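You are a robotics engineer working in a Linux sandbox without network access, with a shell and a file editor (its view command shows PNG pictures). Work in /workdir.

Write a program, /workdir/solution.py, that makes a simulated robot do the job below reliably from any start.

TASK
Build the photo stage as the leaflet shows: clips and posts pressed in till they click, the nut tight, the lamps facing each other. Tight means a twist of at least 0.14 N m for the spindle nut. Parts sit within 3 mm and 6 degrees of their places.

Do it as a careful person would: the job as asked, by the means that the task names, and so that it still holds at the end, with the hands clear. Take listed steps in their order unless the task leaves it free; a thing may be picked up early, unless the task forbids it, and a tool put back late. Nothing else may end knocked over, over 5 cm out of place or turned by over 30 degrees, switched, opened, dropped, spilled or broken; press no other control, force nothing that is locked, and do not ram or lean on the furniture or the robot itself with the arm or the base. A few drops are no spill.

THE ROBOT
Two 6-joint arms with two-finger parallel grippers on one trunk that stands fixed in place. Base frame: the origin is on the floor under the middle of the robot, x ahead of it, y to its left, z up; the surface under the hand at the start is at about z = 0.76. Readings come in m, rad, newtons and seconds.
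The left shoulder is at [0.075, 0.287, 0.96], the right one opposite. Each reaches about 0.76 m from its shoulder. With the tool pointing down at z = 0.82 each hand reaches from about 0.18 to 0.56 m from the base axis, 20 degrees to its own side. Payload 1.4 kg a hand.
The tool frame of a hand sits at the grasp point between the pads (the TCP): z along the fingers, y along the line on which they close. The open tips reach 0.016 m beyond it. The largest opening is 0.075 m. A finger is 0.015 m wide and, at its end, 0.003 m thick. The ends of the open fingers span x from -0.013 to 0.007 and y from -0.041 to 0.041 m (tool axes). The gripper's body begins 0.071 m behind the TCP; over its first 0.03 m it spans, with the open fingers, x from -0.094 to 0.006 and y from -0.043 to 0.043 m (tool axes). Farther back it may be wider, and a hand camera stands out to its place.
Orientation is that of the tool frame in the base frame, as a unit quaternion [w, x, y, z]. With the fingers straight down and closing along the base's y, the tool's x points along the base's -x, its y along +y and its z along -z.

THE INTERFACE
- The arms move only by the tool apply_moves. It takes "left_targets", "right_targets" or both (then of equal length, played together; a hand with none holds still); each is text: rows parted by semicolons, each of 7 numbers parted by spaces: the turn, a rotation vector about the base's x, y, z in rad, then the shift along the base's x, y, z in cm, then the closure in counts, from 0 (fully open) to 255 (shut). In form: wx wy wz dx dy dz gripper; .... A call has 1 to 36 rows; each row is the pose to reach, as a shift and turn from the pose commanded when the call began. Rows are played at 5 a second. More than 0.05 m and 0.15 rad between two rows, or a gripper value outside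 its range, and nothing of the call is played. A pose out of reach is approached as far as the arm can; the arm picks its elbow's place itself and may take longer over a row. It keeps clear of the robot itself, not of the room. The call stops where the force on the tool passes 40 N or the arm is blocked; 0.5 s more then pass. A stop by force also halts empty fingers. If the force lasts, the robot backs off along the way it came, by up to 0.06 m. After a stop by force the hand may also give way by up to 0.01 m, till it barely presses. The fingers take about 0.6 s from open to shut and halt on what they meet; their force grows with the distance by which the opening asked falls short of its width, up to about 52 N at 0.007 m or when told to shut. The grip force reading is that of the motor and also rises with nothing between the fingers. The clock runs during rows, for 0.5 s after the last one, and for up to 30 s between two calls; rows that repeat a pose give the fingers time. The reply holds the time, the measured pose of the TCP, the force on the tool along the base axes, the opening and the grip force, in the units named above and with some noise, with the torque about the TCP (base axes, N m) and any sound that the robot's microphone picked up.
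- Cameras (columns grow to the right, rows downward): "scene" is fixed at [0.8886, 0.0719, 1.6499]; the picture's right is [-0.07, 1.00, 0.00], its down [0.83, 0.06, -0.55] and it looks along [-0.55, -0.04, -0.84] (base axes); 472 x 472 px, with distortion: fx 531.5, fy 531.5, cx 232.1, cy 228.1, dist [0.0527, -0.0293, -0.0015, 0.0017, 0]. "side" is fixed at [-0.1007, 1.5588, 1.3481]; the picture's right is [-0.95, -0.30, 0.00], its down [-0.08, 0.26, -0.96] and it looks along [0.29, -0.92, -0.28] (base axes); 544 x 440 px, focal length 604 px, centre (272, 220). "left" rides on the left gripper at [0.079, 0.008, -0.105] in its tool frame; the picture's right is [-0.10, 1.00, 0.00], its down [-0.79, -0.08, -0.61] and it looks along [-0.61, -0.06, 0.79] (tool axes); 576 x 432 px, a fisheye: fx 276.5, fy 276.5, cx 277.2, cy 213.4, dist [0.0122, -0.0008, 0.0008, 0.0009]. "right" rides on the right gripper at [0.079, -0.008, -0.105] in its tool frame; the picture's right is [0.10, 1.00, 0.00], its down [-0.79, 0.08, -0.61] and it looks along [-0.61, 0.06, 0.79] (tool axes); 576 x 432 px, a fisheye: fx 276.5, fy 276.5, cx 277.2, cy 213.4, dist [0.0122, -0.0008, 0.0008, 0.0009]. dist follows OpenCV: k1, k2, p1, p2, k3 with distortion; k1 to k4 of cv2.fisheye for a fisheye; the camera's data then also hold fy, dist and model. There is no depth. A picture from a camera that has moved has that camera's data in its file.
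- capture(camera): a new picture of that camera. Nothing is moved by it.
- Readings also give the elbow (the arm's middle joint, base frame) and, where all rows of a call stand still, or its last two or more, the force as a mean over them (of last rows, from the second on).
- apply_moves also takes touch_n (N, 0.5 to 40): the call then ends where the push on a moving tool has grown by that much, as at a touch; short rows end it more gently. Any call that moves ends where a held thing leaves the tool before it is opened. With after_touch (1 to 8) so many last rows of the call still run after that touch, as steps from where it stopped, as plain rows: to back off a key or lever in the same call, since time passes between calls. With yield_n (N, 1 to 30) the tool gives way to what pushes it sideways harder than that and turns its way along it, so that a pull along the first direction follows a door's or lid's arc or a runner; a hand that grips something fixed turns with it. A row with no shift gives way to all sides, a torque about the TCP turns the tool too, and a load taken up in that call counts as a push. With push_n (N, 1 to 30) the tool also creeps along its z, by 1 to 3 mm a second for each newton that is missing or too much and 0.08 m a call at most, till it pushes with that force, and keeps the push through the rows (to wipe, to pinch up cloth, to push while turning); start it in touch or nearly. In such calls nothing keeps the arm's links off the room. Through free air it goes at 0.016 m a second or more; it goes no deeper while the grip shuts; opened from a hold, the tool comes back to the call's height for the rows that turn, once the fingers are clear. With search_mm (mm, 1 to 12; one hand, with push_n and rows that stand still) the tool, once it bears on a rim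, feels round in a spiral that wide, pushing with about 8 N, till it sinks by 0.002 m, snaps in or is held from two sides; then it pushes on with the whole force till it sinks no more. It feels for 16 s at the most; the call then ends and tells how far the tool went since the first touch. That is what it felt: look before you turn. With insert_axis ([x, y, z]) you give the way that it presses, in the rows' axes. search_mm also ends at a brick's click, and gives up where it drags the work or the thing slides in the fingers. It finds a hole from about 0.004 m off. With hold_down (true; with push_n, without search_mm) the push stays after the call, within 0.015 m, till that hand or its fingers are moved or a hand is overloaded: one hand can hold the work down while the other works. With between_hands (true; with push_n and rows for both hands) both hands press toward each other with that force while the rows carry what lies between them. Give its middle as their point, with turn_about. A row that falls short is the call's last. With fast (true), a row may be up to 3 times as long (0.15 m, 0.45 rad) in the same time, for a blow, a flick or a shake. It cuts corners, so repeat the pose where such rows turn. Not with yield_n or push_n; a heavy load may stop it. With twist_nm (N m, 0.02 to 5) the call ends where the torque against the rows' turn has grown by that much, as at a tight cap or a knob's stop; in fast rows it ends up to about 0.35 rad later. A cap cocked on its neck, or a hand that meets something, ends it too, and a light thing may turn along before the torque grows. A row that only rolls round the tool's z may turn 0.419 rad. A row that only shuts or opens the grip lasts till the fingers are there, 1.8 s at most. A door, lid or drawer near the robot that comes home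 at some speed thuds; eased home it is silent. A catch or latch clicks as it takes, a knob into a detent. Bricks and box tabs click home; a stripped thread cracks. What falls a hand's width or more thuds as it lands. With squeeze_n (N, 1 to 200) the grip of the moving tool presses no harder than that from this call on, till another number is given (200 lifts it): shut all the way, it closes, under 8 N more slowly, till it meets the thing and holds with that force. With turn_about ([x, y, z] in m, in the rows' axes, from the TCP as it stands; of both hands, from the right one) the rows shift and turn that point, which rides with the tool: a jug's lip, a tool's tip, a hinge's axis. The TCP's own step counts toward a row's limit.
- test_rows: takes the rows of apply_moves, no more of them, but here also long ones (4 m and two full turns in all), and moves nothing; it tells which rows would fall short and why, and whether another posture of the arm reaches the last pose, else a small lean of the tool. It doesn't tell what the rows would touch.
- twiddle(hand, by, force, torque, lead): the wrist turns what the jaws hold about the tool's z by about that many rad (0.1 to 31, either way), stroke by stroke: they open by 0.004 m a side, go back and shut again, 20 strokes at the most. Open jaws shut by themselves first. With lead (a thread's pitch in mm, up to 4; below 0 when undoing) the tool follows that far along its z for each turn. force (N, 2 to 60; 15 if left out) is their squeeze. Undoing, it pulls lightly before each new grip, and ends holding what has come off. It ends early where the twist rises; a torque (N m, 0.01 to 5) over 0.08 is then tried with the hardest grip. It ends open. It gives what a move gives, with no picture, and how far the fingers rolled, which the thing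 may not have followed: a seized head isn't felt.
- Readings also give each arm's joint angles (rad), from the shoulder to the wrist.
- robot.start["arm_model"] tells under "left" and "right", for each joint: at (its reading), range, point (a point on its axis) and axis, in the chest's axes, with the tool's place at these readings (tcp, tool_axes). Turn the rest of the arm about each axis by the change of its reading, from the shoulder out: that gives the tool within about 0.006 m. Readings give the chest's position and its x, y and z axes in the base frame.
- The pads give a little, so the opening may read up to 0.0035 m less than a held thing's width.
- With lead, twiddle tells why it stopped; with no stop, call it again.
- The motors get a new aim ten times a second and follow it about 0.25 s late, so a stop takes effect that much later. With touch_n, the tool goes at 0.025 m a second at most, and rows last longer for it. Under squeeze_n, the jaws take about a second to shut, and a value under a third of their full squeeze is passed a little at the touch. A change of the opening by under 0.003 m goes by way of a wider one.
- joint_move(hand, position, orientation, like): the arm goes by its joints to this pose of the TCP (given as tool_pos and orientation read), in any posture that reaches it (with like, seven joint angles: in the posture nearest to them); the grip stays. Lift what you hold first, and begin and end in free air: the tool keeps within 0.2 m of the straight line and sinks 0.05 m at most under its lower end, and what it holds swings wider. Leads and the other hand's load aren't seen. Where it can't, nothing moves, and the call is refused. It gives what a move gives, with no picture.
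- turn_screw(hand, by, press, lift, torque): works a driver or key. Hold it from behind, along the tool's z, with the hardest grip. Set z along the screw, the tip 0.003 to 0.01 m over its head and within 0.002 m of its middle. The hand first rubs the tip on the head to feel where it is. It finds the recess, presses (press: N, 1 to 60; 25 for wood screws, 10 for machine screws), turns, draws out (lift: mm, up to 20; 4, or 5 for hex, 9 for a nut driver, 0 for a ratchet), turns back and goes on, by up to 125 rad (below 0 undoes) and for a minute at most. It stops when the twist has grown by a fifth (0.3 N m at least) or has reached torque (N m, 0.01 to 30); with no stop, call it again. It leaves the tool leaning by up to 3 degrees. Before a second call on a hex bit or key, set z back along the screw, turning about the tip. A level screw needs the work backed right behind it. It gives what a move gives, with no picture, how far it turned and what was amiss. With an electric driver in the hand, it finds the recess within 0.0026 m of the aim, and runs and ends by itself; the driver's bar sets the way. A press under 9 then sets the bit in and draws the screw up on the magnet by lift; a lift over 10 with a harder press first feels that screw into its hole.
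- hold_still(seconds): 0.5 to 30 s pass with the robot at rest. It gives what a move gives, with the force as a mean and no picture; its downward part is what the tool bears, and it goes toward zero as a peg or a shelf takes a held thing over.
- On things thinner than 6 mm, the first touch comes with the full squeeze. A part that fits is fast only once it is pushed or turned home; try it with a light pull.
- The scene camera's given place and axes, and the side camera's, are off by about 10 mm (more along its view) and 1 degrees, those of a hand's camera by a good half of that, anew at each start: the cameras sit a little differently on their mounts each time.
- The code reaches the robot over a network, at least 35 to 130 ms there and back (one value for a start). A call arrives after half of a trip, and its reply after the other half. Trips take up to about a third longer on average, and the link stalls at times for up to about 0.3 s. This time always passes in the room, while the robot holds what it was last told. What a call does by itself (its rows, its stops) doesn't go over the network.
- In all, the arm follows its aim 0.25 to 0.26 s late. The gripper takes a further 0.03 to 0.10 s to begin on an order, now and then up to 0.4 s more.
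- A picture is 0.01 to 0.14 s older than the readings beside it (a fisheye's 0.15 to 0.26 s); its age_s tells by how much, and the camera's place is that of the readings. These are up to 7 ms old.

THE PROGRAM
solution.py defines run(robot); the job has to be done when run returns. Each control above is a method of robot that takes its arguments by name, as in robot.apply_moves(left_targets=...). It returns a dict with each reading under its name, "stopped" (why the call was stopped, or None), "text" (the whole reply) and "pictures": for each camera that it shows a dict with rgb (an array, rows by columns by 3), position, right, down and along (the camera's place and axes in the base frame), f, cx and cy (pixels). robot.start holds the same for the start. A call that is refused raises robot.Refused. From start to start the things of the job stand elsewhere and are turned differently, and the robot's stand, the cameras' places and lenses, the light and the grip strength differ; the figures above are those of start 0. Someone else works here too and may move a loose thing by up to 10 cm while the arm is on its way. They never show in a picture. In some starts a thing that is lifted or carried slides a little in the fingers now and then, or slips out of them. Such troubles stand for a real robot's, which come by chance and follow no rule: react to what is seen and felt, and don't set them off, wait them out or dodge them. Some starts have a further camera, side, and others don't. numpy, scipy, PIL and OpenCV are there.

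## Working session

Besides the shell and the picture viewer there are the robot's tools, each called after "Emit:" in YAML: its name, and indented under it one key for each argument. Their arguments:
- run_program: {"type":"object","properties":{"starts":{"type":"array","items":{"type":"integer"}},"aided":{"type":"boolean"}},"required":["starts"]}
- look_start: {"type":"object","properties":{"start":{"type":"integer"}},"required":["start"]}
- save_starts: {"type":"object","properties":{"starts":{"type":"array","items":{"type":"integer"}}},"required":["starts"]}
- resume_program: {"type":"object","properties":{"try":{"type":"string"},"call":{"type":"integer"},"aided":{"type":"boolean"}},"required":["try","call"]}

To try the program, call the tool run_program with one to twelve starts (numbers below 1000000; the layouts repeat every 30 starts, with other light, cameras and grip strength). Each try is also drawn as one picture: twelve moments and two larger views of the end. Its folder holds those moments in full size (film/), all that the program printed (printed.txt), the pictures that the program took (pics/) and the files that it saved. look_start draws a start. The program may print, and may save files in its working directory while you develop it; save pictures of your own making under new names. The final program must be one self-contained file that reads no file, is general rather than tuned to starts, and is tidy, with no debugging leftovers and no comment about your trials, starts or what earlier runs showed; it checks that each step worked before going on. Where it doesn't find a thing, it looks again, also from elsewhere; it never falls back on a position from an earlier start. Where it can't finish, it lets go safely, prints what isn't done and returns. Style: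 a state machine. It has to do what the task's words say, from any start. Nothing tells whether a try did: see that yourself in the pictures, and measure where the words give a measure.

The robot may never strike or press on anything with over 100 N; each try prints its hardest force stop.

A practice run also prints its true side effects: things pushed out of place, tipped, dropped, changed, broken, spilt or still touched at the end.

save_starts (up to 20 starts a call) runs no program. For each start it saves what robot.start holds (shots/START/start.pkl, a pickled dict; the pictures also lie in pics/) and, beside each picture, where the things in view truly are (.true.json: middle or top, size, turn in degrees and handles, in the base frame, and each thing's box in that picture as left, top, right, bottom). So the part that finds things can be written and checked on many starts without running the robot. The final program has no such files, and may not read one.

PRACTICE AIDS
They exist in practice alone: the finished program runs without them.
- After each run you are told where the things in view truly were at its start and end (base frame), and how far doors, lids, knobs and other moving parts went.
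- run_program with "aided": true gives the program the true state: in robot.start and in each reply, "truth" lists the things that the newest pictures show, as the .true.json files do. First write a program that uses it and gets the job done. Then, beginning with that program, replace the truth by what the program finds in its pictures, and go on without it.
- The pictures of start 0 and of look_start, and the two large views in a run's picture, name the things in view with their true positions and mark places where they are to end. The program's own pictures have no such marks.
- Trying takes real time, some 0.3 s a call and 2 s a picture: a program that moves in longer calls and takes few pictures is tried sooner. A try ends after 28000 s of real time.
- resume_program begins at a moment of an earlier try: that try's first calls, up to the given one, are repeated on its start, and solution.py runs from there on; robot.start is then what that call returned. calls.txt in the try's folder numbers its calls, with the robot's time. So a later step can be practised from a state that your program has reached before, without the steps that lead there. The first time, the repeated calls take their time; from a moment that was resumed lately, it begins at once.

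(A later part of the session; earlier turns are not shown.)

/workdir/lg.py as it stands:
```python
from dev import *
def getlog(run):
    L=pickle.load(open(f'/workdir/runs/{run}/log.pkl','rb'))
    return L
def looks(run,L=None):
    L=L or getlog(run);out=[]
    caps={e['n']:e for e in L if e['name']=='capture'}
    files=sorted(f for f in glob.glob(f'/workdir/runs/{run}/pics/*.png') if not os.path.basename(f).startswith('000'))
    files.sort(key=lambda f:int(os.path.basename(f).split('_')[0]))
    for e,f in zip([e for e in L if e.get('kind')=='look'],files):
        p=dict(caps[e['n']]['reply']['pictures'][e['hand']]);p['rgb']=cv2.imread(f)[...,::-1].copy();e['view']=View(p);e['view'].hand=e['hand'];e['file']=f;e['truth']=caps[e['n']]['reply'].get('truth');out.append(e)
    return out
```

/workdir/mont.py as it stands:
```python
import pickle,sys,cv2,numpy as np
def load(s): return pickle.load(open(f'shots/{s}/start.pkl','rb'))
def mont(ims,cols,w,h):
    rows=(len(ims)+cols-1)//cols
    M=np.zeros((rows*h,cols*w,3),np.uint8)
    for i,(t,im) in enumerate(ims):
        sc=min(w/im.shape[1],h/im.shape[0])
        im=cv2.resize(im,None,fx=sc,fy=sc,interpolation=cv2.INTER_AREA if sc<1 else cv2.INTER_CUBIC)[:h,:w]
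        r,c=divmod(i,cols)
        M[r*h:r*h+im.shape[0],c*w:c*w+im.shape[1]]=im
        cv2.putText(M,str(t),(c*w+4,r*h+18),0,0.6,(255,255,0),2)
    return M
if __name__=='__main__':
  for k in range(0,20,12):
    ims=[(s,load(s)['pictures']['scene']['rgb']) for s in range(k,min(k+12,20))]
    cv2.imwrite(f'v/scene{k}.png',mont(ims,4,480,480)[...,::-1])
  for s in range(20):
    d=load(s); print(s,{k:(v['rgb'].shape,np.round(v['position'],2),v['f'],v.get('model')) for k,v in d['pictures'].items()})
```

```bash
cd /workdir && cat src/skills.py src/rec.py src/e5.py
```

```text
# ---------------------------------------------------------------- handling parts

GRIP_FORCE = 40
SLIDE = np.diag(np.r_[np.radians([0.7, 4, 0.7]), 0.003, 0.0003, 0.003] ** 2)


class Lost(Trouble):
    """A part is not where it was thought to be."""


class Handler(Surveyor):
    """Takes parts, passes them on, puts them down and fits them into their seats."""

    def __init__(self, robot):
        super().__init__(robot)
        self.grasp = None

    def observe(self, view, thing, least=0.5):
        """Takes in a thing from a picture, if it shows there near where it is thought to be."""
        match = self.world.match(view, thing)
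        if match.quality < least or match.count < 20:
            return False
        self.world.believe(view, thing, match)
        return True

    def holding(self, hand):
        return self.grasp.width - 0.005 < self.arms[hand].width < self.grasp.width + 0.004 and self.arms[hand].width > 0.001

    def check_hold(self, thing):
        hand = thing.parent
        if not self.holding(hand):
            self.world.put(thing, None, self.world.pose(thing), spread(30, 30, 50, 50))
            thing.found = False
            self.arms[hand].open_to(OPENING)
            raise Lost('the %s is not in the %s hand' % (thing.name, hand))

    def close_on(self, thing, hand, grasp):
        """Shuts the fingers, which square the part up and centre it, and notes it as held."""
        world = self.world
        T = inv(world.tool(hand)) @ world.pose(thing)
        self.arms[hand].shut(GRIP_FORCE)
        self.grasp = grasp
        if not self.holding(hand):
            return False
        R = rot(np.cross(T[:3, :3] @ grasp.T[:3, 1], [0, 1, 0])) @ T[:3, :3]
        T = pose(R, apply(T, grasp.point) * [1, 0, 1] - R @ grasp.point)
        cov = np.diag(np.r_[np.radians([1, 2, 1]), 0.0012, 0.0004, 0.0012] ** 2)
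        world.put(thing, hand, T, about(cov, -R @ grasp.point))
        return True

    def present_grasp(self, thing):
        return Grasp(inv(thing.T), self.grasp.point, self.grasp.width, flat=self.grasp.flat)

    def reach(self, hand, T, within=0.0018):
        for _ in range(4):
            self.glide(hand, T, 0.008)
            if np.linalg.norm(self.miss(hand, T, (0, 0, 0.008))[3:]) < within:
                break

    def touch_down(self, hand, T):
        """Lowers a hand to T, where it or its load is to meet what lies under it."""
        for beyond in (0.002, 0.005):
            self.glide(hand, shifted(T, -beyond * UP), 0.006)
            if self.miss(hand, T, (0, 0, 0.012))[5] > -0.0008:
                break

    def take(self, thing, option):
        """Picks a part up; tells whether it was where it was thought to be."""
        world, hand, grasp, arm = self.world, option.hand, option.grasp, self.arms[option.hand]
        turn = inv(world.pose(thing)) @ option.pose
        grasp = Grasp(turn @ grasp.T, apply(turn, grasp.point), grasp.width, flat=grasp.flat)
        planned = world.pose(thing) @ grasp.T
        self.make_room(hand, [self.joints_for(hand, planned)])
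        self.travel_to(hand, shifted(planned, LIFT * UP), OPENING)
        self.inspect(self.look(hand), thing)
        T = world.pose(thing) @ grasp.T
        if thing.kind.round:
            T = self.nearest_turn(world.pose(thing), grasp.T, planned) @ grasp.T
        if gap(T, planned)[0] > 0.006 or gap(T, planned)[1] > 0.1:
            return False
        arm.open_to(grasp.opening)
        self.reach(hand, shifted(T, 0.006 * UP) if grasp.flat else T)
        if grasp.flat:
            self.touch_down(hand, T)
        if not self.close_on(thing, hand, grasp):
            arm.open_to(grasp.opening + 0.004)
            self.lift(hand, LIFT)
            world.loosen(thing, spread(3, 15, 8, 1))
            raise Trouble('the fingers did not close on the %s' % thing.name)
        self.lift(hand, LIFT)
        self.check_hold(thing)
        return True

    @staticmethod
    def nearest_turn(P, G, T):
        """The pose P of a round part, turned about its axis so that the grasp G is nearest to the tool pose T."""
        M = (inv(P) @ T @ inv(G))[:3, :3]
        return P @ pose(rz(np.arctan2(M[1, 0] - M[0, 1], M[0, 0] + M[1, 1])))

    def look_at_load(self, thing, view):
        """Takes in a held part, which may have slid in the fingers."""
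        self.check_hold(thing)
        self.world.loosen(thing, about(SLIDE, -thing.T[:3, :3] @ self.grasp.point))
        if not self.observe(view, thing):
            self.world.loosen(thing, about(9 * SLIDE, -thing.T[:3, :3] @ self.grasp.point))
            self.observe(view, thing, 0.6)

    def let_go(self, thing, parent, T, cov, rise=LIFT):
        hand = thing.parent
        self.arms[hand].ease()
        self.arms[hand].open_to(self.grasp.opening)
        self.world.put(thing, parent, T, cov)
        self.lift(hand, rise)

    def put_down(self, thing, P):
        world, hand = self.world, thing.parent
        self.make_room(hand, [self.joints_for(hand, P @ inv(thing.T))])
        self.travel_to(hand, shifted(P, 0.025 * UP) @ inv(thing.T))
        self.look_at_load(thing, self.look(hand))
        self.reach(hand, shifted(P, 0.007 * UP) @ inv(thing.T), 0.003)
        self.touch_down(hand, P @ inv(thing.T))
        self.let_go(thing, None, pose(P[:3, :3], np.r_[world.pose(thing)[:2, 3], P[2, 3]]), spread(0.5, 3, 2, 0.5))

    def hand_over(self, thing, option):
        world, giver, taker, grasp = self.world, thing.parent, option.hand, option.grasp
        self.travel_to(giver, option.pose @ inv(thing.T))
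        self.look_at_load(thing, self.look(giver))
        for distance in (0.045, 0.018):
            T = backed(world.pose(thing) @ grasp.T, distance)
            if distance > 0.03:
                self.travel_to(taker, T, grasp.opening, polite=False)
            else:
                self.reach(taker, T)
            if not self.observe(self.look(taker), thing, 0.4) and distance < 0.03:
                self.glide(taker, backed(T, 0.04))
                raise Trouble('the %s hand does not see the %s' % (taker, thing.name))
        T, given = world.pose(thing) @ grasp.T, self.grasp
        self.reach(taker, T, 0.0015)
        if not self.close_on(thing, taker, grasp):
            self.grasp = given
            self.arms[taker].open_to(grasp.opening)
            self.glide(taker, backed(T, 0.05))
            raise Trouble('the %s hand did not get the %s' % (taker, thing.name))
        self.arms[giver].open_to(given.opening)
        self.glide(giver, backed(world.tool(giver), 0.04))
        self.check_hold(thing)

    def watch(self, hand, point, thing):
        """Brings a camera to see a point under a held part from another side than the holder's camera does."""
        world, holder = self.world, OTHER[hand]
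        room, own = Room(world, hand), unit(world.camera(holder)[:3, 3] - point)
        marks = np.concatenate([apply(world.pose(thing), thing.kind.skin[::len(thing.kind.skin) // 20 + 1]),
                                point + np.random.default_rng(0).normal(0, 0.004, (12, 3)) * [1, 1, 0]])
        hiding = [(finger_solids(round(self.arms[holder].width * 1000)), world.tool(holder))]
        hiding += [(t.solids, world.pose(t)) for t in world.things if t.found and t is not thing]
        views = []
        for q, T in viewpoints(world, hand, point + 0.01 * UP, 0.14, 0.32, 900, (-0.3, 1.1), 0.5):
            eye = (T @ MOUNTS[hand])[:3, 3]
            way, far = unit(eye - point), np.linalg.norm(eye - point)
            views.append((6 * far + abs(way @ own) + way[2] + 0.1 * np.abs(q - self.arms[hand].q).sum(), q, eye))
        best = None
        for cost, q, eye in sorted(views, key=lambda view: view[0])[:150]:
            if best and cost > best[0]:
                break
            rays, far = unit(marks - eye), np.linalg.norm(marks - eye, axis=1)
            hidden = cast(hiding, eye, rays)[0] < far - 0.012
            along = np.clip(rays @ (room.other[:, :3] - eye).T, 0, far[:, None])
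            aside = np.linalg.norm(eye + along[..., None] * rays[:, None] - room.other[:, :3], axis=-1)
            cost += 3 * np.mean(hidden | (aside < room.other[:, 3]).any(1))
            if (not best or cost < best[0]) and room.clearance(q, OPENING, far=0.04) > 0.035:
                best = cost, q
        if best:
            self.travel(hand, best[1], OPENING, polite=False)
        return best is not None

    def insert(self, thing, host, seat, step, others=()):
        """Lines a held part up with its seat by two cameras, and lowers it until it has entered."""
        world, hand = self.world, thing.parent

        def tool_at(height):
            return world.pose(host) @ shifted(seat, height * UP) @ inv(thing.T)

        def hover():
            q = self.joints_for(hand, tool_at(step.entry))
            q[1] += step.hover / jacobian(hand, q)[5, 1]
            return q

        def sight(hands):
            for h in hands:
                view = self.look(h)
                if h == hand:
                    self.look_at_load(thing, view)
                else:
                    self.observe(view, thing)
                self.sight_stage(view, [host] + list(others))

        self.make_room(hand, [hover(), self.joints_for(hand, tool_at(0))])
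        self.travel_to(hand, shifted(world.rough_tool(hand, hover()), 0.008 * UP))
        self.arms[hand].ease()
        sight([hand])
        self.travel(hand, hover(), but=world.things, polite=False)
        watched = self.watch(OTHER[hand], (world.pose(host) @ seat)[:3, 3] + step.entry * UP, thing)
        self.line_up(hand, tool_at(step.entry), thing.T[:3, 3], 0.001, not thing.kind.round)
        rng = np.random.default_rng(0)
        for attempt in range(8):
            if attempt % 2 == 0:
                sight([hand, OTHER[hand]] if watched else [hand])
            aside = rng.normal(0, 0.0001 * attempt, 3) * [1, 1, 0]
            self.line_up(hand, shifted(tool_at(step.entry), aside), thing.T[:3, 3], 0.0004, not thing.kind.round)
            self.dip(hand, self.height(thing, host, seat) - step.entry + 0.005, thing.T[:3, 3])
            for force, wiggle in ((2, 1.5), (4, 3)):
                if self.height(thing, host, seat) > step.entry - 0.004:
                    self.push(hand, thing.T[:3, 3], force, 0.003, wiggle, 12)
            self.check_hold(thing)
            if self.height(thing, host, seat) < step.entry - 0.004 or step.fix == 'screw':
                return watched
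            self.arms[hand].ease()
            self.dip(hand, -0.012, thing.T[:3, 3])
        raise Trouble('the %s does not enter its seat' % step.title)

    def height(self, thing, host, seat):
        """How far a part is above its seat."""
        return (inv(self.world.pose(host) @ seat) @ self.world.pose(thing))[2, 3]

    def slide_home(self, thing, host, seat, step):
        hand, stuck = thing.parent, 0
        while stuck < 3:
            before = self.height(thing, host, seat)
            self.push(hand, thing.T[:3, 3], 2 + 2 * stuck, np.clip(before + 0.002, 0.002, 0.012), 1.5 * stuck, 6 + 3 * stuck)
            after = self.height(thing, host, seat)
            if after < 0.0015 and before - after < 0.002:
                return True
            stuck += before - after < 0.0015
        return False

    def press_home(self, thing):
        """Presses a held part harder and harder until it clicks."""
        hand = thing.parent
        arm = self.arms[hand]
        for force in (8, 12, 16, 20, 24, 28):
            if 'click' in arm.heard:
                break
            self.push(hand, thing.T[:3, 3], force, 0.001, 1.0, 7)
        return 'click' in arm.heard


# ---- dev only
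import pickle,time,traceback
class Rec:
    def __init__(s,robot):
        s.r=robot; s.start=robot.start; s.Refused=robot.Refused; s.log=[]; s.n=0; s.t0=time.time()
    def __getattr__(s,name):
        f=getattr(s.r,name)
        def call(**kw):
            try: r=f(**kw)
            except s.Refused as e:
                print('REFUSED',name,e); raise
            s.n+=1
            k={a:b for a,b in r.items() if a!='pictures'}
            k['pictures']={c:{a:b for a,b in p.items() if a!='rgb'} for c,p in r.get('pictures',{}).items()}
            s.log.append(dict(n=s.n,name=name,kw=kw,reply=k))
            if r.get('stopped') or any('reach' in a for a in r): print(s.n,'STOP',r.get('stopped'),[a for a in r if 'reach' in a])
            return r
        return call
    def note(s,**kw): s.log.append(dict(n=s.n,name='note',**kw))
    def save(s): pickle.dump(s.log,open('log.pkl','wb')); print('calls',s.n,'wall',round(time.time()-s.t0))
_send=Arm.send
def send(self,aims,grip=None,**o):
    q0=self.q; r=_send(self,aims,grip,**o)
    if isinstance(self.robot,Rec): self.robot.note(kind='send',hand=self.hand,q0=q0,q=self.q,aim=self.aim,rows=len(aims),width=self.width,f=self.reply[self.hand+'_wrist_force'],t=self.reply[self.hand+'_ft_torque'])
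    return r
Arm.send=send
_look=Body.look
def look(self,hand,tag=None):
    v=_look(self,hand); w=self.world
    if isinstance(self.robot,Rec):
        v.n=self.robot.n
        self.robot.note(kind='look',hand=hand,tag=tag or getattr(self,'tag',None),cam=w.camera(hand),tools={h:w.tool(h) for h in HANDS},
          arms={h:{k:x for k,x in a.__dict__.items() if k not in('robot','reply')} for h,a in self.arms.items()},errors=copy.deepcopy(w.errors),P=w.P.astype(np.float32),
          things=[(t.name,t.found,t.parent if not isinstance(t.parent,Thing) else w.things.index(t.parent),t.T.copy(),w.pose(t)) for t in w.things])
    return v
Body.look=look
KIND={'bearing ring':'ring','white platter':'platter','spindle nut':'nut','red plinth':'plinth','lamp post':'post','yellow card clip':'clip','lamp head':'lamp','orange filter':'orange','blue filter':'blue','green backdrop':'backdrop'}
def trace(cls,name,after=None):
    f=getattr(cls,name)
    def g(self,*a,**k):
        r=f(self,*a,**k)
        if isinstance(self.robot,Rec):
            th=getattr(self,'cur',None); x=None
            if th: x=offset(self.world.pose(th[0]),self.world.pose(th[1])@th[2])
            self.robot.note(kind='do',what=name,args=[v if isinstance(v,(int,float,str,np.ndarray)) else getattr(v,'name',None) for v in a],result=r if isinstance(r,(bool,float,np.bool_,type(None))) else None,off=x,tag=getattr(self,'tag',None))
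        return r
    setattr(cls,name,g)
_match=World.match
def match(self,view,thing,*a,**k):
    before=self.pose(thing); m=_match(self,view,thing,*a,**k); r=self.arms['left'].robot
    if isinstance(r,Rec): r.note(kind='match',view=getattr(view,'n',None),hand=view.hand,thing=thing.name,idx=self.things.index(thing),quality=m.quality,count=m.count,T=m.T,before=before,cam=self.camera(view.hand),info=m.info)
    return m
World.match=match
class X(Handler):
    def inspect(self,view,thing):
        self.world.loosen(thing,spread(.3,3,2,.3))
        if not self.observe(view,thing): print('not seen',thing.name)
    def sight_stage(self,view,things):
        for t in [self.base]+[t for t in things if t is not self.base]: self.observe(view,t)
for n in 'line_up dip push glide travel close_on let_go observe watch slide_home press_home'.split(): trace(X,n)
def work(robot):
    S=X(robot); w=S.world
    for h in HANDS: S.arms[h].anchor()
    for h in HANDS: S.tag='mount'; S.calibrate_mount(h)
    S.park('right')
    for h in HANDS:
        S.tag='cal'; S.calibrate(h); S.park(h)
    T={}
    for e in [robot.start]+[l['reply'] for l in robot.log if 'reply' in l]:
        for t in e.get('truth') or []: T[(t['name'],tuple(np.round(t['centre'],2)))]=t
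    b=[t for t in T.values() if t['name']=='stage base'][0]
    S.review()
    TB=pose(rz(np.radians(b['yaw']+90)),b['centre'][:2]+[BASE_TOP]); G=w.pose(S.base)@inv(TB)
    robot.note(kind='G',G=G)
    w.put(S.board,None,G@TB@pose(None,[-.06,0,-.022]),spread(.1,.3,1,.3))
    for t in T.values():
        if t['name'] in KIND:
            n=KIND[t['name']]; k=min(t['tilt'],10)
            w.put(w.add(n),None,G@pose(rz(np.radians(t['yaw'])),t['centre'][:2]+[t['foot_top_z'][0]+.004*(k>4)]),spread(.3+k,2,1.5,.5+k*.2))
    steps=leaflet_steps()
    which={(442,100):(0,1,2,3),(442,0):(0,1,2),(442,150):(5,9,11,4,8),(492,50):(7,6,12),(442,50):(7,6,12,4,8),(492,150):(5,9,11,2)}[tuple(int(round(v*1000)) for v in b['centre'][:2])]
    for st in [steps[i] for i in which]:
        host=st.host.thing if st.host else S.base; goal=w.pose(host)@st.seat; S.tag=st.title
        th=st.thing=min([t for t in w.things if t.name==st.name and t.parent is None],key=lambda t:np.linalg.norm(t.T[:3,3]-goal[:3,3])); S.cur=None
        allowed=(lambda o:o.grasp.T[2,2]<-.99 and o.hand=='left') if st.name=='nut' else None
        try:
            for i in range(8):
                p=Planner(w,th,S.board).plan(w.pose(host)@st.seat,st.entry+st.hover+.01,S.present_grasp(th) if th.parent else None,allowed)
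                if not th.parent:
                    print(st.title,'take',p.take.hand,round(np.degrees(np.arccos(-p.take.grasp.T[2,2]))),p.way,S.take(th,p.take),S.arms[p.take.hand].width); continue
                if p.way=='board': S.put_down(th,p.then.pose); continue
                if p.way=='air': S.hand_over(th,p.then); continue
                seat=inv(w.pose(host))@p.then.pose; h=th.parent; a=S.arms[h]; S.cur=(th,host,seat); a.heard=''
                others=[t for t in w.things if t.parent is S.base and t.name in {'nut':['platter'],'plinth':['platter'],'platter':['ring'],'backdrop':['clip']}.get(st.name,[])]
                watched=S.insert(th,host,seat,st,others); n0=robot.n
                if st.name=='nut':
                    S.push(h,th.T[:3,3],4,.002,1,8); a.ease(); print('nut on',robot.n,S.height(th,host,seat)); S.look(OTHER[h]); z0=w.tool(h)[2,3]
                    for k in range(12):
                        r=robot.twiddle(hand=h,by=6.3,lead=1.25,torque=.2); a.sure=False; a.read(r); print(k,round(w.tool(h)[2,3]-z0,4),r['text'][-260:] if k<2 or r['stopped'] else '')
                        if k%2==0: S.look(OTHER[h])
                        if r['stopped']: break
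                    robot.apply_moves(**{h+'_targets':'0 0 0 0 0 0 100;0 0 0 0 0 0 100;0 0 0 0 0 1 100;0 0 0 0 0 3 100'}); a.grip=100; a.read(robot.hold_still(seconds=.5)); w.put(th,host,st.seat,spread(.5,1,.3,3))
                else:
                    home=S.slide_home(th,host,seat,st); click=st.fix=='click' and S.press_home(th); a.ease()
                    print(' in',n0,home,click,round(S.height(th,host,seat),4))
                    S.let_go(th,host,st.seat if th.kind.round else seat,spread(1,2,1,1.5))
                for hh in HANDS: S.observe(S.look(hh),th)
                print(' off',(offset(th.T,st.seat if th.kind.round else seat)*1000).round(1))
                w.put(th,host,th.T if st.name=='lamp' else st.seat,spread(.4,.5,.2,.3)); break
        except Trouble as e:
            print(st.title,'trouble',e)
            if th.parent in HANDS: return
def run(robot):
    robot=Rec(robot)
    try: work(robot)
    except Exception: traceback.print_exc(file=__import__('sys').stdout)
    robot.save()
```

```bash
cd /workdir && cat sl.py && cat fake.py && ls runs runs/009_start7 && python sl.py 009_start7 150 185 | cut -c1-220 && sed -n 168,176p runs/009_start7/calls.txt | cut -c1-300
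```

```text
"""show log: python sl.py run n0 n1"""
from lg import *
def show(run,n0=0,n1=9999,sends=True):
    L=getlog(run)
    for e in L:
        if not n0<=e['n']<=n1: continue
        k=e.get('kind')
        if k=='do':
            a=[np.round(v,4) if isinstance(v,float) else v for v in e['args'] if not isinstance(v,np.ndarray) and v is not None]
            off='' if e['off'] is None else 'off rot%s mm%s'%(np.round(np.degrees(e['off'][:3]),1),np.round(e['off'][3:]*1000,1))
            if e['what']!='observe': print(e['n'],'  ',e['what'],*a,'->',e['result'] if not isinstance(e['result'],float) else round(e['result'],4),off)
        elif k=='match':
            d=offset(e['T'],e['before']); print(e['n'],'    match',e['hand'][0],e['thing'],'q%.2f'%e['quality'],e['count'],np.round(np.degrees(d[:3]),1),np.round(d[3:]*1000,1),'d%.0f'%(1000*np.linalg.norm(e['T'][:3,3]-e['cam'][:3,3])))
        elif k=='send' and sends:
            print(e['n'],'      send',e['hand'][0],e['rows'],'dq',np.round((e['q']-e['q0'])*1000).astype(int),'lag',np.round((e['aim']-e['q'])*1000).astype(int),'f',e['f'],'w',e['width'])
        elif 'reply' in e:
            r=e['reply']; t=[l for l in r['text'].split('\n') if not any(l.startswith(p) for p in('left joints','right joints','left_','right_','time','chest','truth','stops so far')) and l.strip()]
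            if e['name']!='capture' and t: print(e['n'],'  TEXT',e['name'],[x[:160] for x in t])
            if e['name']=='capture': print(e['n'],'  capture',e['kw']['camera'])
if __name__=='__main__':
    show(sys.argv[1],*map(int,sys.argv[2:]))
"""rough stand-in for the robot, for dry runs"""
import numpy as np,pickle,json,sys,time,os,cv2
import solution as Z
from mont import load
def truth(s):
    T={}
    for c in ['scene','left','right','side']:
        try: d=json.load(open(f'/workdir/shots/{s}/pics/000_{c}.true.json'))
        except: continue
        for t in d['things']: T[(t['name'],tuple(t['centre']))]=t
    return list(T.values())
KIND={'bearing ring':'ring','white platter':'platter','spindle nut':'nut','red plinth':'plinth','lamp post':'post','yellow card clip':'clip','lamp head':'lamp','orange filter':'orange','blue filter':'blue','green backdrop':'backdrop'}
def true_pose(t):
    n=KIND[t['name']];K=Z.KINDS[n];yaw=np.radians(t['yaw'])
    if n=='clip' and t['tilt']>60:
        return Z.pose(Z.rz(yaw),t['centre'][:2]+[t['foot_top_z'][0]])@K.rests[2 if t['foot_top_z'][1]-t['foot_top_z'][0]>.0225 else 1]
    return Z.pose(Z.rz(yaw),t['centre'][:2]+[max(t['foot_top_z'][0],Z.BOARD if t['tilt']>3 else 0)])
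class Fake:
    class Refused(Exception): pass
    def __init__(s,n):
        s.start=load(n); tr=s.start['truth']=truth(n); s.t=0; s.rng=np.random.default_rng(n); s.npic=0; s.text=''
        s.q={h:Z.joints_of(h,s.start[h+'_joint angles']) for h in Z.HANDS}; s.aim=dict(s.q); s.w={h:.075 for h in Z.HANDS}
        s.off={h:s.rng.normal(0,.02,6) for h in Z.HANDS}; s.held={h:None for h in Z.HANDS}
        b=[t for t in tr if t['name']=='stage base'][0]; s.B=Z.pose(Z.rz(np.radians(b['yaw']+90)),b['centre'][:2]+[.788])
        b=[t for t in tr if 'backdrop' in t['name']][0]; K=Z.pose(Z.rz(np.radians(b['yaw'])),b['centre'][:2]+[Z.BOARD])@Z.pose(None,[-.055,-.293,0])
        s.things=[['base',s.B],['board',K]]+[[KIND[t['name']],true_pose(t)] for t in tr if t['name'] in KIND]
        s.steps=Z.leaflet_steps(); s.rays={}
        for st in s.steps: st.P=(st.host.P if st.host else s.B)@st.seat
    def tool(s,h,q=None): return Z.forward(h,(s.q[h] if q is None else q)+s.off[h])
    def reply(s):
        r=dict(stopped=None,time=s.t,pictures={},text=s.text); s.text=''
        for h in Z.HANDS:
            band=Z.FRICTION; lag=s.aim[h]-s.q[h]; play=np.clip(lag/np.array([0.005, 0.025, 0.02, 0.02, 0.012, 0.012]),-1,1)
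            q=s.q[h]-Z.ARM_ERRORS[Z.GIVE]*Z.weight_torque(h,s.q[h])-Z.ARM_ERRORS[Z.PLAY]*play
            T=Z.forward(h,q);x,y,z,w=Z.Rotation.from_matrix(T[:3,:3]).as_quat();k=Z.SIDE[h]
            r.update({h+'_tool_pos':T[:3,3],h+'_orientation':[w,x,y,z],h+'_width':s.w[h]-.001*(s.held[h] is not None),h+'_wrist_force':[0,0,0],h+'_ft_torque':[0,0,0],h+'_finger_force':0,h+'_joint angles':[-k*q[0],q[1],0,q[2],q[3],k*q[4]+np.pi/2,k*q[5]]})
        return r
    def joint_move(s,hand,position,orientation):
        w,x,y,z=orientation; s.aim[hand]=Z.inverse(hand,Z.pose(Z.Rotation.from_quat([x,y,z,w]).as_matrix(),position)); return s.reply()
    def hold_still(s,seconds): s.t+=seconds; return s.reply()
    def twiddle(s,**k): r=s.reply(); r['stopped']='twist'; return r
    def move(s,h):
        q=s.q[h]; shift=Z.ARM_ERRORS[Z.GIVE]*Z.weight_torque(h,q); a=s.aim[h]+shift
        ahead,back=Z.FRICTION+Z.FRICTION_PER_NM*np.abs(Z.weight_torque(h,q))+np.abs(Z.ARM_ERRORS[Z.PLAY]); n=s.rng.normal(0,1,6)*[.0013,.0023,.0033,.003,.002,.002]
        new=np.where(a-q>ahead*1.12,a-ahead+n,np.where(q-a>back*1.12,a+back+n,q))
        if s.held[h]:
            th,G=s.held[h]; P=s.tool(h)@G; N=s.tool(h,new)@G
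            for st in s.steps:
                if st.name!=th[0]: continue
                d=P[:3,3]-st.P[:3,3]; e=N[:3,3]-st.P[:3,3]; low=st.entry if st.name=='nut' and 0 else 0
                if np.linalg.norm(d[:2])<.008 and -.003<d[2]<st.entry+.02:
                    if d[2]>st.entry+1e-5 and e[2]<st.entry: new=q+(new-q)*(d[2]-st.entry)/(d[2]-e[2])
                    elif d[2]<st.entry+1e-5:
                        J=Z.jacobian(h,q+s.off[h]); way=np.linalg.solve(J,[0,0,0,0,0,-1.]); f=way@(Z.STIFFNESS*(a-q)); fr=np.abs(way)@(Z.STIFFNESS*(ahead if f>0 else back))*.8
                        dz=np.sign(f)*max(abs(f)-fr,0)/(way@(Z.STIFFNESS*way))
                        if np.linalg.norm(d[:2])>.0013 and d[2]>st.entry-.0005:
                            if e[2]<d[2]: new=q
                        else:
                            if f-fr>12 and d[2]<.001 and st.fix=='click' and not hasattr(st,'clicked'): s.text+='a click'; st.clicked=1
                            new=q+way*min(dz,d[2])+np.linalg.solve(J,np.r_[0,0,0,-d[:2],0])
        def low(q):
            T=s.tool(h,q); z=Z.apply(T,[(x,y,.016) for x in(-.006,.0063) for y in (-.01,.01)])[:,2].min()
            if s.held[h]: z=min(z,Z.apply(T@s.held[h][1],Z.KINDS[s.held[h][0][0]].skin)[:,2].min())
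            return z
        if low(new)<.7655 and low(new)<low(q): new=q+(new-q)*np.clip((low(q)-.7655)/(low(q)-low(new)),0,1)
        s.q[h]=new
        if s.held[h]: s.held[h][0][1]=s.tool(h)@s.held[h][1]
    def grip(s,h,w):
        T=s.tool(h)
        if s.held[h]:
            if w>s.w[h]+.001: s.held[h]=None; s.w[h]=w
            return
        if w<s.w[h]:
            for th in s.things[2:]:
                K=Z.KINDS[th[0]]; G=Z.inv(T)@th[1]; ys=np.linspace(-s.w[h]/2,s.w[h]/2,151); P=np.array([(x,y,z) for x in(-.003,.003) for z in(.004,.009,.014) for y in ys])
                ins=np.min([so.depth(Z.apply(Z.inv(G),P)) for so in K.solids],0)<0
                if ins.any() and np.ptp(P[ins,1])>w:
                    s.w[h]=np.ptp(P[ins,1])+.0005; G[1,3]-=(P[ins,1].max()+P[ins,1].min())/2; s.held[h]=(th,G); return
        s.w[h]=w
    def apply_moves(s,**k):
        for h in Z.HANDS:
            if h+'_targets' in k:
                rows=np.array([r.split() for r in k[h+'_targets'].split(';')],float); A=Z.forward(h,s.aim[h]); last=A; s.t+=.2*len(rows)+.5; assert len(rows)<=36
                for r in rows:
                    T=Z.nudged(A,r[:6]*[1,1,1,.01,.01,.01]); g=Z.gap(T,last); last=T; assert g[0]<.05 and g[1]<.15
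                    s.aim[h]=Z.inverse(h,T); s.move(h); s.grip(h,.075*(1-r[6]/255))
        return s.reply()
    def capture(s,camera):
        p=dict(s.start['pictures'][camera]); v=Z.View(p); s.npic+=1
        cam=s.tool(camera)@Z.MOUNTS[camera] if camera in Z.HANDS else v.T
        if camera not in s.rays: s.rays[camera]=v.bearing(np.stack(np.meshgrid(np.arange(v.w),np.arange(v.h)),-1).reshape(-1,2))
        bodies=[([Z.box('finger',(190,1200),(-900,900),(700,760))],np.eye(4))]+[(Z.KINDS[n].solids,T) for n,T in s.things]+[(Z.finger_solids(round(s.w[h]*1000)),s.tool(h)) for h in Z.HANDS]
        d,paint,nrm,which=Z.cast(bodies,cam[:3,3],s.rays[camera]@cam[:3,:3].T)
        im=Z.PAINT_RGB[paint]*(0.7+0.3*nrm@Z.unit([.3,.2,1]))[:,None]; im[which==0]=(70,55,45); im[which<0]=170
        p['rgb']=cv2.GaussianBlur(im.reshape(v.h,v.w,3),(0,0),.8).clip(0,255).astype(np.uint8)
        if os.environ.get('PICS'): cv2.imwrite('/workdir/pics/%03d.png'%s.npic,p['rgb'][...,::-1])
        r=dict(pictures={camera:p}); return r
if __name__=='__main__':
    Z.World.check_mount=lambda s,v:True
    f=Fake(int(sys.argv[1])); t0=time.time()
    Z.run(f); print('robot time',round(f.t),'pictures',f.npic,'cpu',round(time.time()-t0))
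    for st in f.steps:
        c=[T for n,T in f.things if n==st.name]; T=min(c,key=lambda T:Z.gap(T,st.P)[0]); print(st.title,round(Z.gap(T,st.P)[0]*1000,1),end='; ')
runs:
002_start1
004_start0
005_start0
006_start2
006_start3
006_start7
006_start9
007_start2
007_start28
007_start7
007_start9
008_start2
008_start7
009_start14
009_start19
009_start2
009_start21
009_start28
009_start7

runs/009_start7:
calls.txt
film
film.png
log.pkl
pics
printed.txt
solution.py
150       send l 2 dq [0 0 2 2 6 2] lag [ 5 -4 -7 10 10 10] f [1.2, -2.0, 0.6] w 0.0245
151       send l 1 dq [0 0 1 0 0 0] lag [ 5 -3 -8 10 10 10] f [1.6, -1.0, 0.6] w 0.0245
152   capture left
152     match l nut q0.70 61 [ 0.9 -1.   0.1] [-0.7 -2.1 -2.2] d153
152     match l base q0.90 376 [ 0.2  0.2 -0.1] [ 0.9 -0.2  0.1] d207
152     match l platter q0.99 257 [-0.1 -0.2  0. ] [-0.1  0.2 -0.7] d200
153       send l 3 dq [ 11  34  20   3 -14  -9] lag [  7  25   6  22 -17 -13] f [-0.9, -0.3, -0.5] w 0.0245
153    travel left -> None off rot[-0.5 -1.1  0. ] mm[ 2.2  0.2 20.1]
153    watch right nut -> False off rot[-0.5 -1.1  0. ] mm[ 2.2  0.2 20.1]
154       send l 2 dq [ 1 -1  0 -1  4  4] lag [ 4 -4 -6 14 12  8] f [-0.5, 0.7, -0.5] w 0.0245
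155       send l 7 dq [  0   0  -6   1  -9 -26] lag [ 6 -4  1 12 20 12] f [0.1, 0.2, 0.0] w 0.0245
156       send l 1 dq [ 0  0  0 -1  0  0] lag [ 5 -4 -6 14 16 11] f [1.7, -0.8, -0.5] w 0.0245
157       send l 7 dq [ 0  0 -1  1  6 25] lag [ 5 -5 -4 11 18 22] f [0.8, -0.4, 0.4] w 0.0245
158       send l 1 dq [0 0 0 1 0 2] lag [ 6 -5 -5 11 15 11] f [0.4, 0.2, -0.9] w 0.0245
158    line_up left 0.001 False -> 0.0007 off rot[-1.  -1.   0.1] mm[ 2.6 -1.5 20.9]
159       send l 1 dq [ 0 -1  1  0  0  0] lag [ 6 -4 -6 12 15 11] f [0.2, -0.5, -0.9] w 0.0245
160   capture left
160     match l nut q0.68 60 [ 0.2 -0.4  0. ] [-0.  -0.1 -0.5] d153
160     match l base q0.86 363 [ 0.2  0.2 -0.1] [-0.7  0.3 -0.1] d192
160     match l platter q0.99 299 [0.1 0.1 0. ] [-0.2  0.  -0.5] d186
161       send l 2 dq [0 0 0 0 0 0] lag [ 5 -5 -6 12 15 12] f [0.0, -1.4, -0.4] w 0.0245
162       send l 7 dq [ 0  0  0  0 -2 15] lag [ 5 -4 -5 13 18 15] f [0.9, -1.5, -1.0] w 0.0245
163       send l 1 dq [0 0 0 1 0 0] lag [ 6 -4 -6 12 14 12] f [-1.8, 1.0, -1.4] w 0.0245
164       send l 7 dq [ 1  0  0  2 -4 -1] lag [ 4 -5 -5 11 21 13] f [-2.6, 2.4, -0.7] w 0.0245
165       send l 1 dq [ 0  0 -1 -1  0  0] lag [ 5 -5 -4 14 15 10] f [-0.2, -0.4, -0.4] w 0.0245
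165    line_up left 0.0004 False -> 0.0002 off rot[-1.1 -1.1  1.1] mm[ 2.4 -1.9 20.4]
166       send l 9 dq [-2 33  3 -3 -1  1] lag [ 7 31 -8 17 16 10] f [-3.3, 2.1, 1.5] w 0.0248
166    dip left 0.0158 -> True off rot[0.1 0.3 1. ] mm[-1.3  0.2  5.5]
167       send l 8 dq [-1  2 -2 -4 -4  0] lag [  1  39  32 -34  -6   0] f [0.5, -0.3, 7.5] w 0.0248
167    push left 4 0.002 1 8 -> True off rot[ 0.  -0.1  1.1] mm[ 0.4 -0.4  5.7]
168       send l 2 dq [ 1 -4  0  4  4  2] lag [ 4 -1 -5  9 11  9] f [-3.8, 2.0, -0.1] w 0.0248
169       send r 1 dq [ 0 -4  1 -2 -2  2] lag [  4  -6   2 -11 -11   5] f [1.0, -0.1, 0.6] w 0.0751
170       send r 1 dq [0 0 0 0 0 0] lag [  4  -6   2 -11 -11   5] f [0.5, -0.3, 0.7] w 0.0751
171   capture right
172   TEXT twiddle ['fingers rolled: 0.524', 'strokes: 1', 'stopped: the grip shut on nothing']
173       send r 1 dq [ 0 -1  1 -2  0  0] lag [  4  -6   2 -10 -11   5] f [0.6, -0.3, 0.4] w 0.0751
174   capture right
177       send l 1 dq [0 0 0 0 0 0] lag [0 0 0 0 0 0] f [0.1, 0.3, -2.1] w 0.0458
178   capture left
178     match l nut q0.82 91 [ 0.4 -0.2 -0. ] [-2.1 -1.4  7.7] d167
179       send r 1 dq [ 0 -1  0  0  0  0] lag [  4  -5   1  -9 -11   5] f [0.4, 0.2, -0.5] w 0.0751
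180   capture right
180     match r nut q0.00 0 [0. 0. 0.] [0. 0. 0.] d552
168 304.6 s apply_moves
169 305.4 s apply_moves
170 306.1 s apply_moves
171 306.5 s capture
172 324.5 s twiddle
173 325.3 s apply_moves
174 325.4 s capture
175 327.0 s apply_moves
176 328.1 s hold_still
```

View /workdir/start0/pics/000_scene.png

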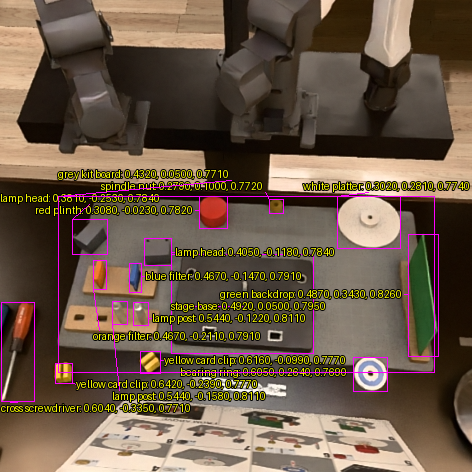

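```bash
cd /workdir && cat lg.py && python - <<'E'
from lg import *
L=getlog('009_start7')
for e in L:
    if 'reply' in e and e['n'] in (150,165,166,167,168,170,171,172,175,176,178):
        r=e['reply']
        for t in r.get('truth') or []:
            if t['name'] in('spindle nut','white platter','bearing ring'): print(e['n'],{k:v for k,v in t.items() if k!='box'})
for e in L:
    if 'reply' in e and e['n'] in (172,): print(e['reply']['text'][:1500]); print(e['kw'])
E
tail -30 runs/009_start7/printed.txt | cut -c1-300; ls runs/009_start7/pics | tail -12
```

```text
from dev import *
def getlog(run):
    L=pickle.load(open(f'/workdir/runs/{run}/log.pkl','rb'))
    return L
def looks(run,L=None):
    L=L or getlog(run);out=[]
    caps={e['n']:e for e in L if e['name']=='capture'}
    files=sorted(f for f in glob.glob(f'/workdir/runs/{run}/pics/*.png') if not os.path.basename(f).startswith('000'))
    files.sort(key=lambda f:int(os.path.basename(f).split('_')[0]))
    for e,f in zip([e for e in L if e.get('kind')=='look'],files):
        p=dict(caps[e['n']]['reply']['pictures'][e['hand']]);p['rgb']=cv2.imread(f)[...,::-1].copy();e['view']=View(p);e['view'].hand=e['hand'];e['file']=f;e['truth']=caps[e['n']]['reply'].get('truth');out.append(e)
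    return out
150 {'name': 'bearing ring', 'centre': [0.43, 0.0, 0.793], 'size': [0.052, 0.052, 0.01], 'yaw': -167.0, 'tilt': 0, 'foot_top_z': [0.788, 0.798]}
150 {'name': 'white platter', 'centre': [0.43, 0.0, 0.806], 'size': [0.12, 0.12, 0.017], 'yaw': -106.0, 'tilt': 0, 'foot_top_z': [0.798, 0.815]}
150 {'name': 'spindle nut', 'centre': [0.437, -0.008, 0.863], 'size': [0.026, 0.026, 0.012], 'yaw': 30.0, 'tilt': 4, 'foot_top_z': [0.855, 0.87]}
165 {'name': 'bearing ring', 'centre': [0.43, 0.0, 0.793], 'size': [0.052, 0.052, 0.01], 'yaw': -167.0, 'tilt': 0, 'foot_top_z': [0.788, 0.798]}
165 {'name': 'white platter', 'centre': [0.43, 0.0, 0.806], 'size': [0.12, 0.12, 0.017], 'yaw': -106.0, 'tilt': 0, 'foot_top_z': [0.798, 0.815]}
165 {'name': 'spindle nut', 'centre': [0.433, -0.001, 0.844], 'size': [0.026, 0.026, 0.012], 'yaw': 31.0, 'tilt': 2, 'foot_top_z': [0.837, 0.85]}
166 {'name': 'bearing ring', 'centre': [0.43, 0.001, 0.793], 'size': [0.052, 0.052, 0.01], 'yaw': -167.0, 'tilt': 0, 'foot_top_z': [0.788, 0.798]}
166 {'name': 'white platter', 'centre': [0.43, 0.0, 0.806], 'size': [0.12, 0.12, 0.017], 'yaw': -106.0, 'tilt': 0, 'foot_top_z': [0.798, 0.815]}
166 {'name': 'spindle nut', 'centre': [0.43, 0.0, 0.829], 'size': [0.026, 0.026, 0.012], 'yaw': 31.0, 'tilt': 0, 'foot_top_z': [0.823, 0.835]}
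167 {'name': 'bearing ring', 'centre': [0.43, 0.001, 0.793], 'size': [0.052, 0.052, 0.01], 'yaw': -167.0, 'tilt': 0, 'foot_top_z': [0.788, 0.798]}
167 {'name': 'white platter', 'centre': [0.43, 0.0, 0.806], 'size': [0.12, 0.12, 0.017], 'yaw': -106.0, 'tilt': 0, 'foot_top_z': [0.798, 0.815]}
167 {'name': 'spindle nut', 'centre': [0.43, 0.0, 0.829], 'size': [0.026, 0.026, 0.012], 'yaw': 31.0, 'tilt': 0, 'foot_top_z': [0.823, 0.835]}
168 {'name': 'bearing ring', 'centre': [0.43, 0.001, 0.793], 'size': [0.052, 0.052, 0.01], 'yaw': -167.0, 'tilt': 0, 'foot_top_z': [0.788, 0.798]}
168 {'name': 'white platter', 'centre': [0.431, 0.0, 0.806], 'size': [0.12, 0.12, 0.017], 'yaw': -106.0, 'tilt': 0, 'foot_top_z': [0.798, 0.815]}
168 {'name': 'spindle nut', 'centre': [0.43, 0.0, 0.829], 'size': [0.026, 0.026, 0.012], 'yaw': 31.0, 'tilt': 0, 'foot_top_z': [0.823, 0.835]}
170 {'name': 'bearing ring', 'centre': [0.43, 0.001, 0.793], 'size': [0.052, 0.052, 0.01], 'yaw': -167.0, 'tilt': 0, 'foot_top_z': [0.788, 0.798]}
170 {'name': 'white platter', 'centre': [0.431, 0.0, 0.806], 'size': [0.12, 0.12, 0.017], 'yaw': -106.0, 'tilt': 0, 'foot_top_z': [0.798, 0.815]}
170 {'name': 'spindle nut', 'centre': [0.43, 0.0, 0.829], 'size': [0.026, 0.026, 0.012], 'yaw': 31.0, 'tilt': 0, 'foot_top_z': [0.823, 0.835]}
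171 {'name': 'bearing ring', 'centre': [0.43, 0.001, 0.793], 'size': [0.052, 0.052, 0.01], 'yaw': -167.0, 'tilt': 0, 'foot_top_z': [0.788, 0.798]}
171 {'name': 'white platter', 'centre': [0.431, 0.0, 0.806], 'size': [0.12, 0.12, 0.017], 'yaw': -106.0, 'tilt': 0, 'foot_top_z': [0.798, 0.815]}
171 {'name': 'spindle nut', 'centre': [0.43, 0.0, 0.829], 'size': [0.026, 0.026, 0.012], 'yaw': 31.0, 'tilt': 0, 'foot_top_z': [0.823, 0.835]}
172 {'name': 'bearing ring', 'centre': [0.43, 0.0, 0.793], 'size': [0.052, 0.052, 0.01], 'yaw': -167.0, 'tilt': 0, 'foot_top_z': [0.788, 0.798]}
172 {'name': 'white platter', 'centre': [0.43, 0.0, 0.807], 'size': [0.12, 0.12, 0.017], 'yaw': -108.0, 'tilt': 0, 'foot_top_z': [0.798, 0.816]}
172 {'name': 'spindle nut', 'centre': [0.43, 0.0, 0.829], 'size': [0.026, 0.026, 0.012], 'yaw': 18.0, 'tilt': 0, 'foot_top_z': [0.823, 0.835]}
175 {'name': 'bearing ring', 'centre': [0.43, 0.0, 0.793], 'size': [0.052, 0.052, 0.01], 'yaw': -167.0, 'tilt': 0, 'foot_top_z': [0.788, 0.798]}
175 {'name': 'white platter', 'centre': [0.43, 0.0, 0.806], 'size': [0.12, 0.12, 0.017], 'yaw': -107.0, 'tilt': 0, 'foot_top_z': [0.798, 0.815]}
175 {'name': 'spindle nut', 'centre': [0.43, -0.001, 0.829], 'size': [0.026, 0.026, 0.012], 'yaw': 12.0, 'tilt': 0, 'foot_top_z': [0.823, 0.835]}
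176 {'name': 'bearing ring', 'centre': [0.43, 0.0, 0.793], 'size': [0.052, 0.052, 0.01], 'yaw': -167.0, 'tilt': 0, 'foot_top_z': [0.788, 0.798]}
176 {'name': 'white platter', 'centre': [0.43, 0.0, 0.806], 'size': [0.12, 0.12, 0.017], 'yaw': -107.0, 'tilt': 0, 'foot_top_z': [0.798, 0.815]}
176 {'name': 'spindle nut', 'centre': [0.43, -0.001, 0.829], 'size': [0.026, 0.026, 0.012], 'yaw': 12.0, 'tilt': 0, 'foot_top_z': [0.823, 0.835]}
178 {'name': 'bearing ring', 'centre': [0.43, 0.0, 0.793], 'size': [0.052, 0.052, 0.01], 'yaw': -167.0, 'tilt': 0, 'foot_top_z': [0.788, 0.798]}
178 {'name': 'white platter', 'centre': [0.43, 0.0, 0.806], 'size': [0.12, 0.12, 0.017], 'yaw': -107.0, 'tilt': 0, 'foot_top_z': [0.798, 0.815]}
178 {'name': 'spindle nut', 'centre': [0.43, -0.001, 0.829], 'size': [0.026, 0.026, 0.012], 'yaw': 12.0, 'tilt': 0, 'foot_top_z': [0.823, 0.835]}
time: 324.5
left_tool_pos: [0.4335, -0.0049, 0.8347]
left_orientation: [0.02, 0.888, 0.459, -0.028]
left_wrist_force: [4.0, -2.3, -0.7]
left_mean force: [3.62, -1.73, -0.96]
left_ft_torque: [-0.07, -0.13, 0.01]
left_width: 0.0295
left_finger_force: 14.2
left_joint angles: [0.752, 0.939, 0.0, 1.026, 1.157, 1.504, -1.436]
left_elbow: [0.2305, 0.1416, 1.1157]
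right_tool_pos: [0.2954, -0.4783, 1.0573]
right_orientation: [0.228, 0.291, 0.928, -0.052]
right_wrist_force: [0.0, -0.6, 0.5]
right_mean force: [0.11, -0.06, 0.18]
right_ft_torque: [0.01, 0.03, -0.04]
right_width: 0.0751
right_finger_force: 0.0
right_joint angles: [-0.677, -0.138, 0.0, 1.67, 1.141, 1.503, -0.054]
right_elbow: [0.0472, -0.2907, 1.2193]
chest position: [0.0003, 0.0001, 0.9601]
chest axes: [[1.0, 0.0, 0.0], [0.0, 1.0, 0.0], [0.0, 0.0, 1.0]]
fingers rolled: 0.524
strokes: 1
stopped: the grip shut on nothing
{'hand': 'left', 'by': 6.3, 'lead': 1.25, 'torque': 0.2}
bearing ring take left 14 seat True 0.0512
 in 78 True False -0.0009
 off [-0.3  2.8  0.1 -0.9  0.3 -1. ]
platter take left 2 seat True 0.0352
 in 126 True False -0.0006
 off [ 4.4  4.4  0.1 -0.6  0.7 -0.4]
spindle nut take left 2 seat True 0.0245
nut on 168 0.005752559244170841
172 STOP the grip shut on nothing []
0 -0.007 [-0.677, -0.138, 0.0, 1.67, 1.141, 1.503, -0.054]
right_elbow: [0.0472, -0.2907, 1.2193]
chest position: [0.0003, 0.0001, 0.9601]
chest axes: [[1.0, 0.0, 0.0], [0.0, 1.0, 0.0], [0.0, 0.0, 1.0]]
fingers rolled: 0.524
strokes: 1
stopped: the grip shut on nothing
 off [ 3.4 -2.2 -0.1 -0.2 -0.1  9.1]
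calls 180 wall 963
181_left.json
181_left.png
190_left.json
190_left.png
202_right.json
202_right.png
206_right.json
206_right.png
210_left.json
210_left.png
212_right.json
212_right.png
```

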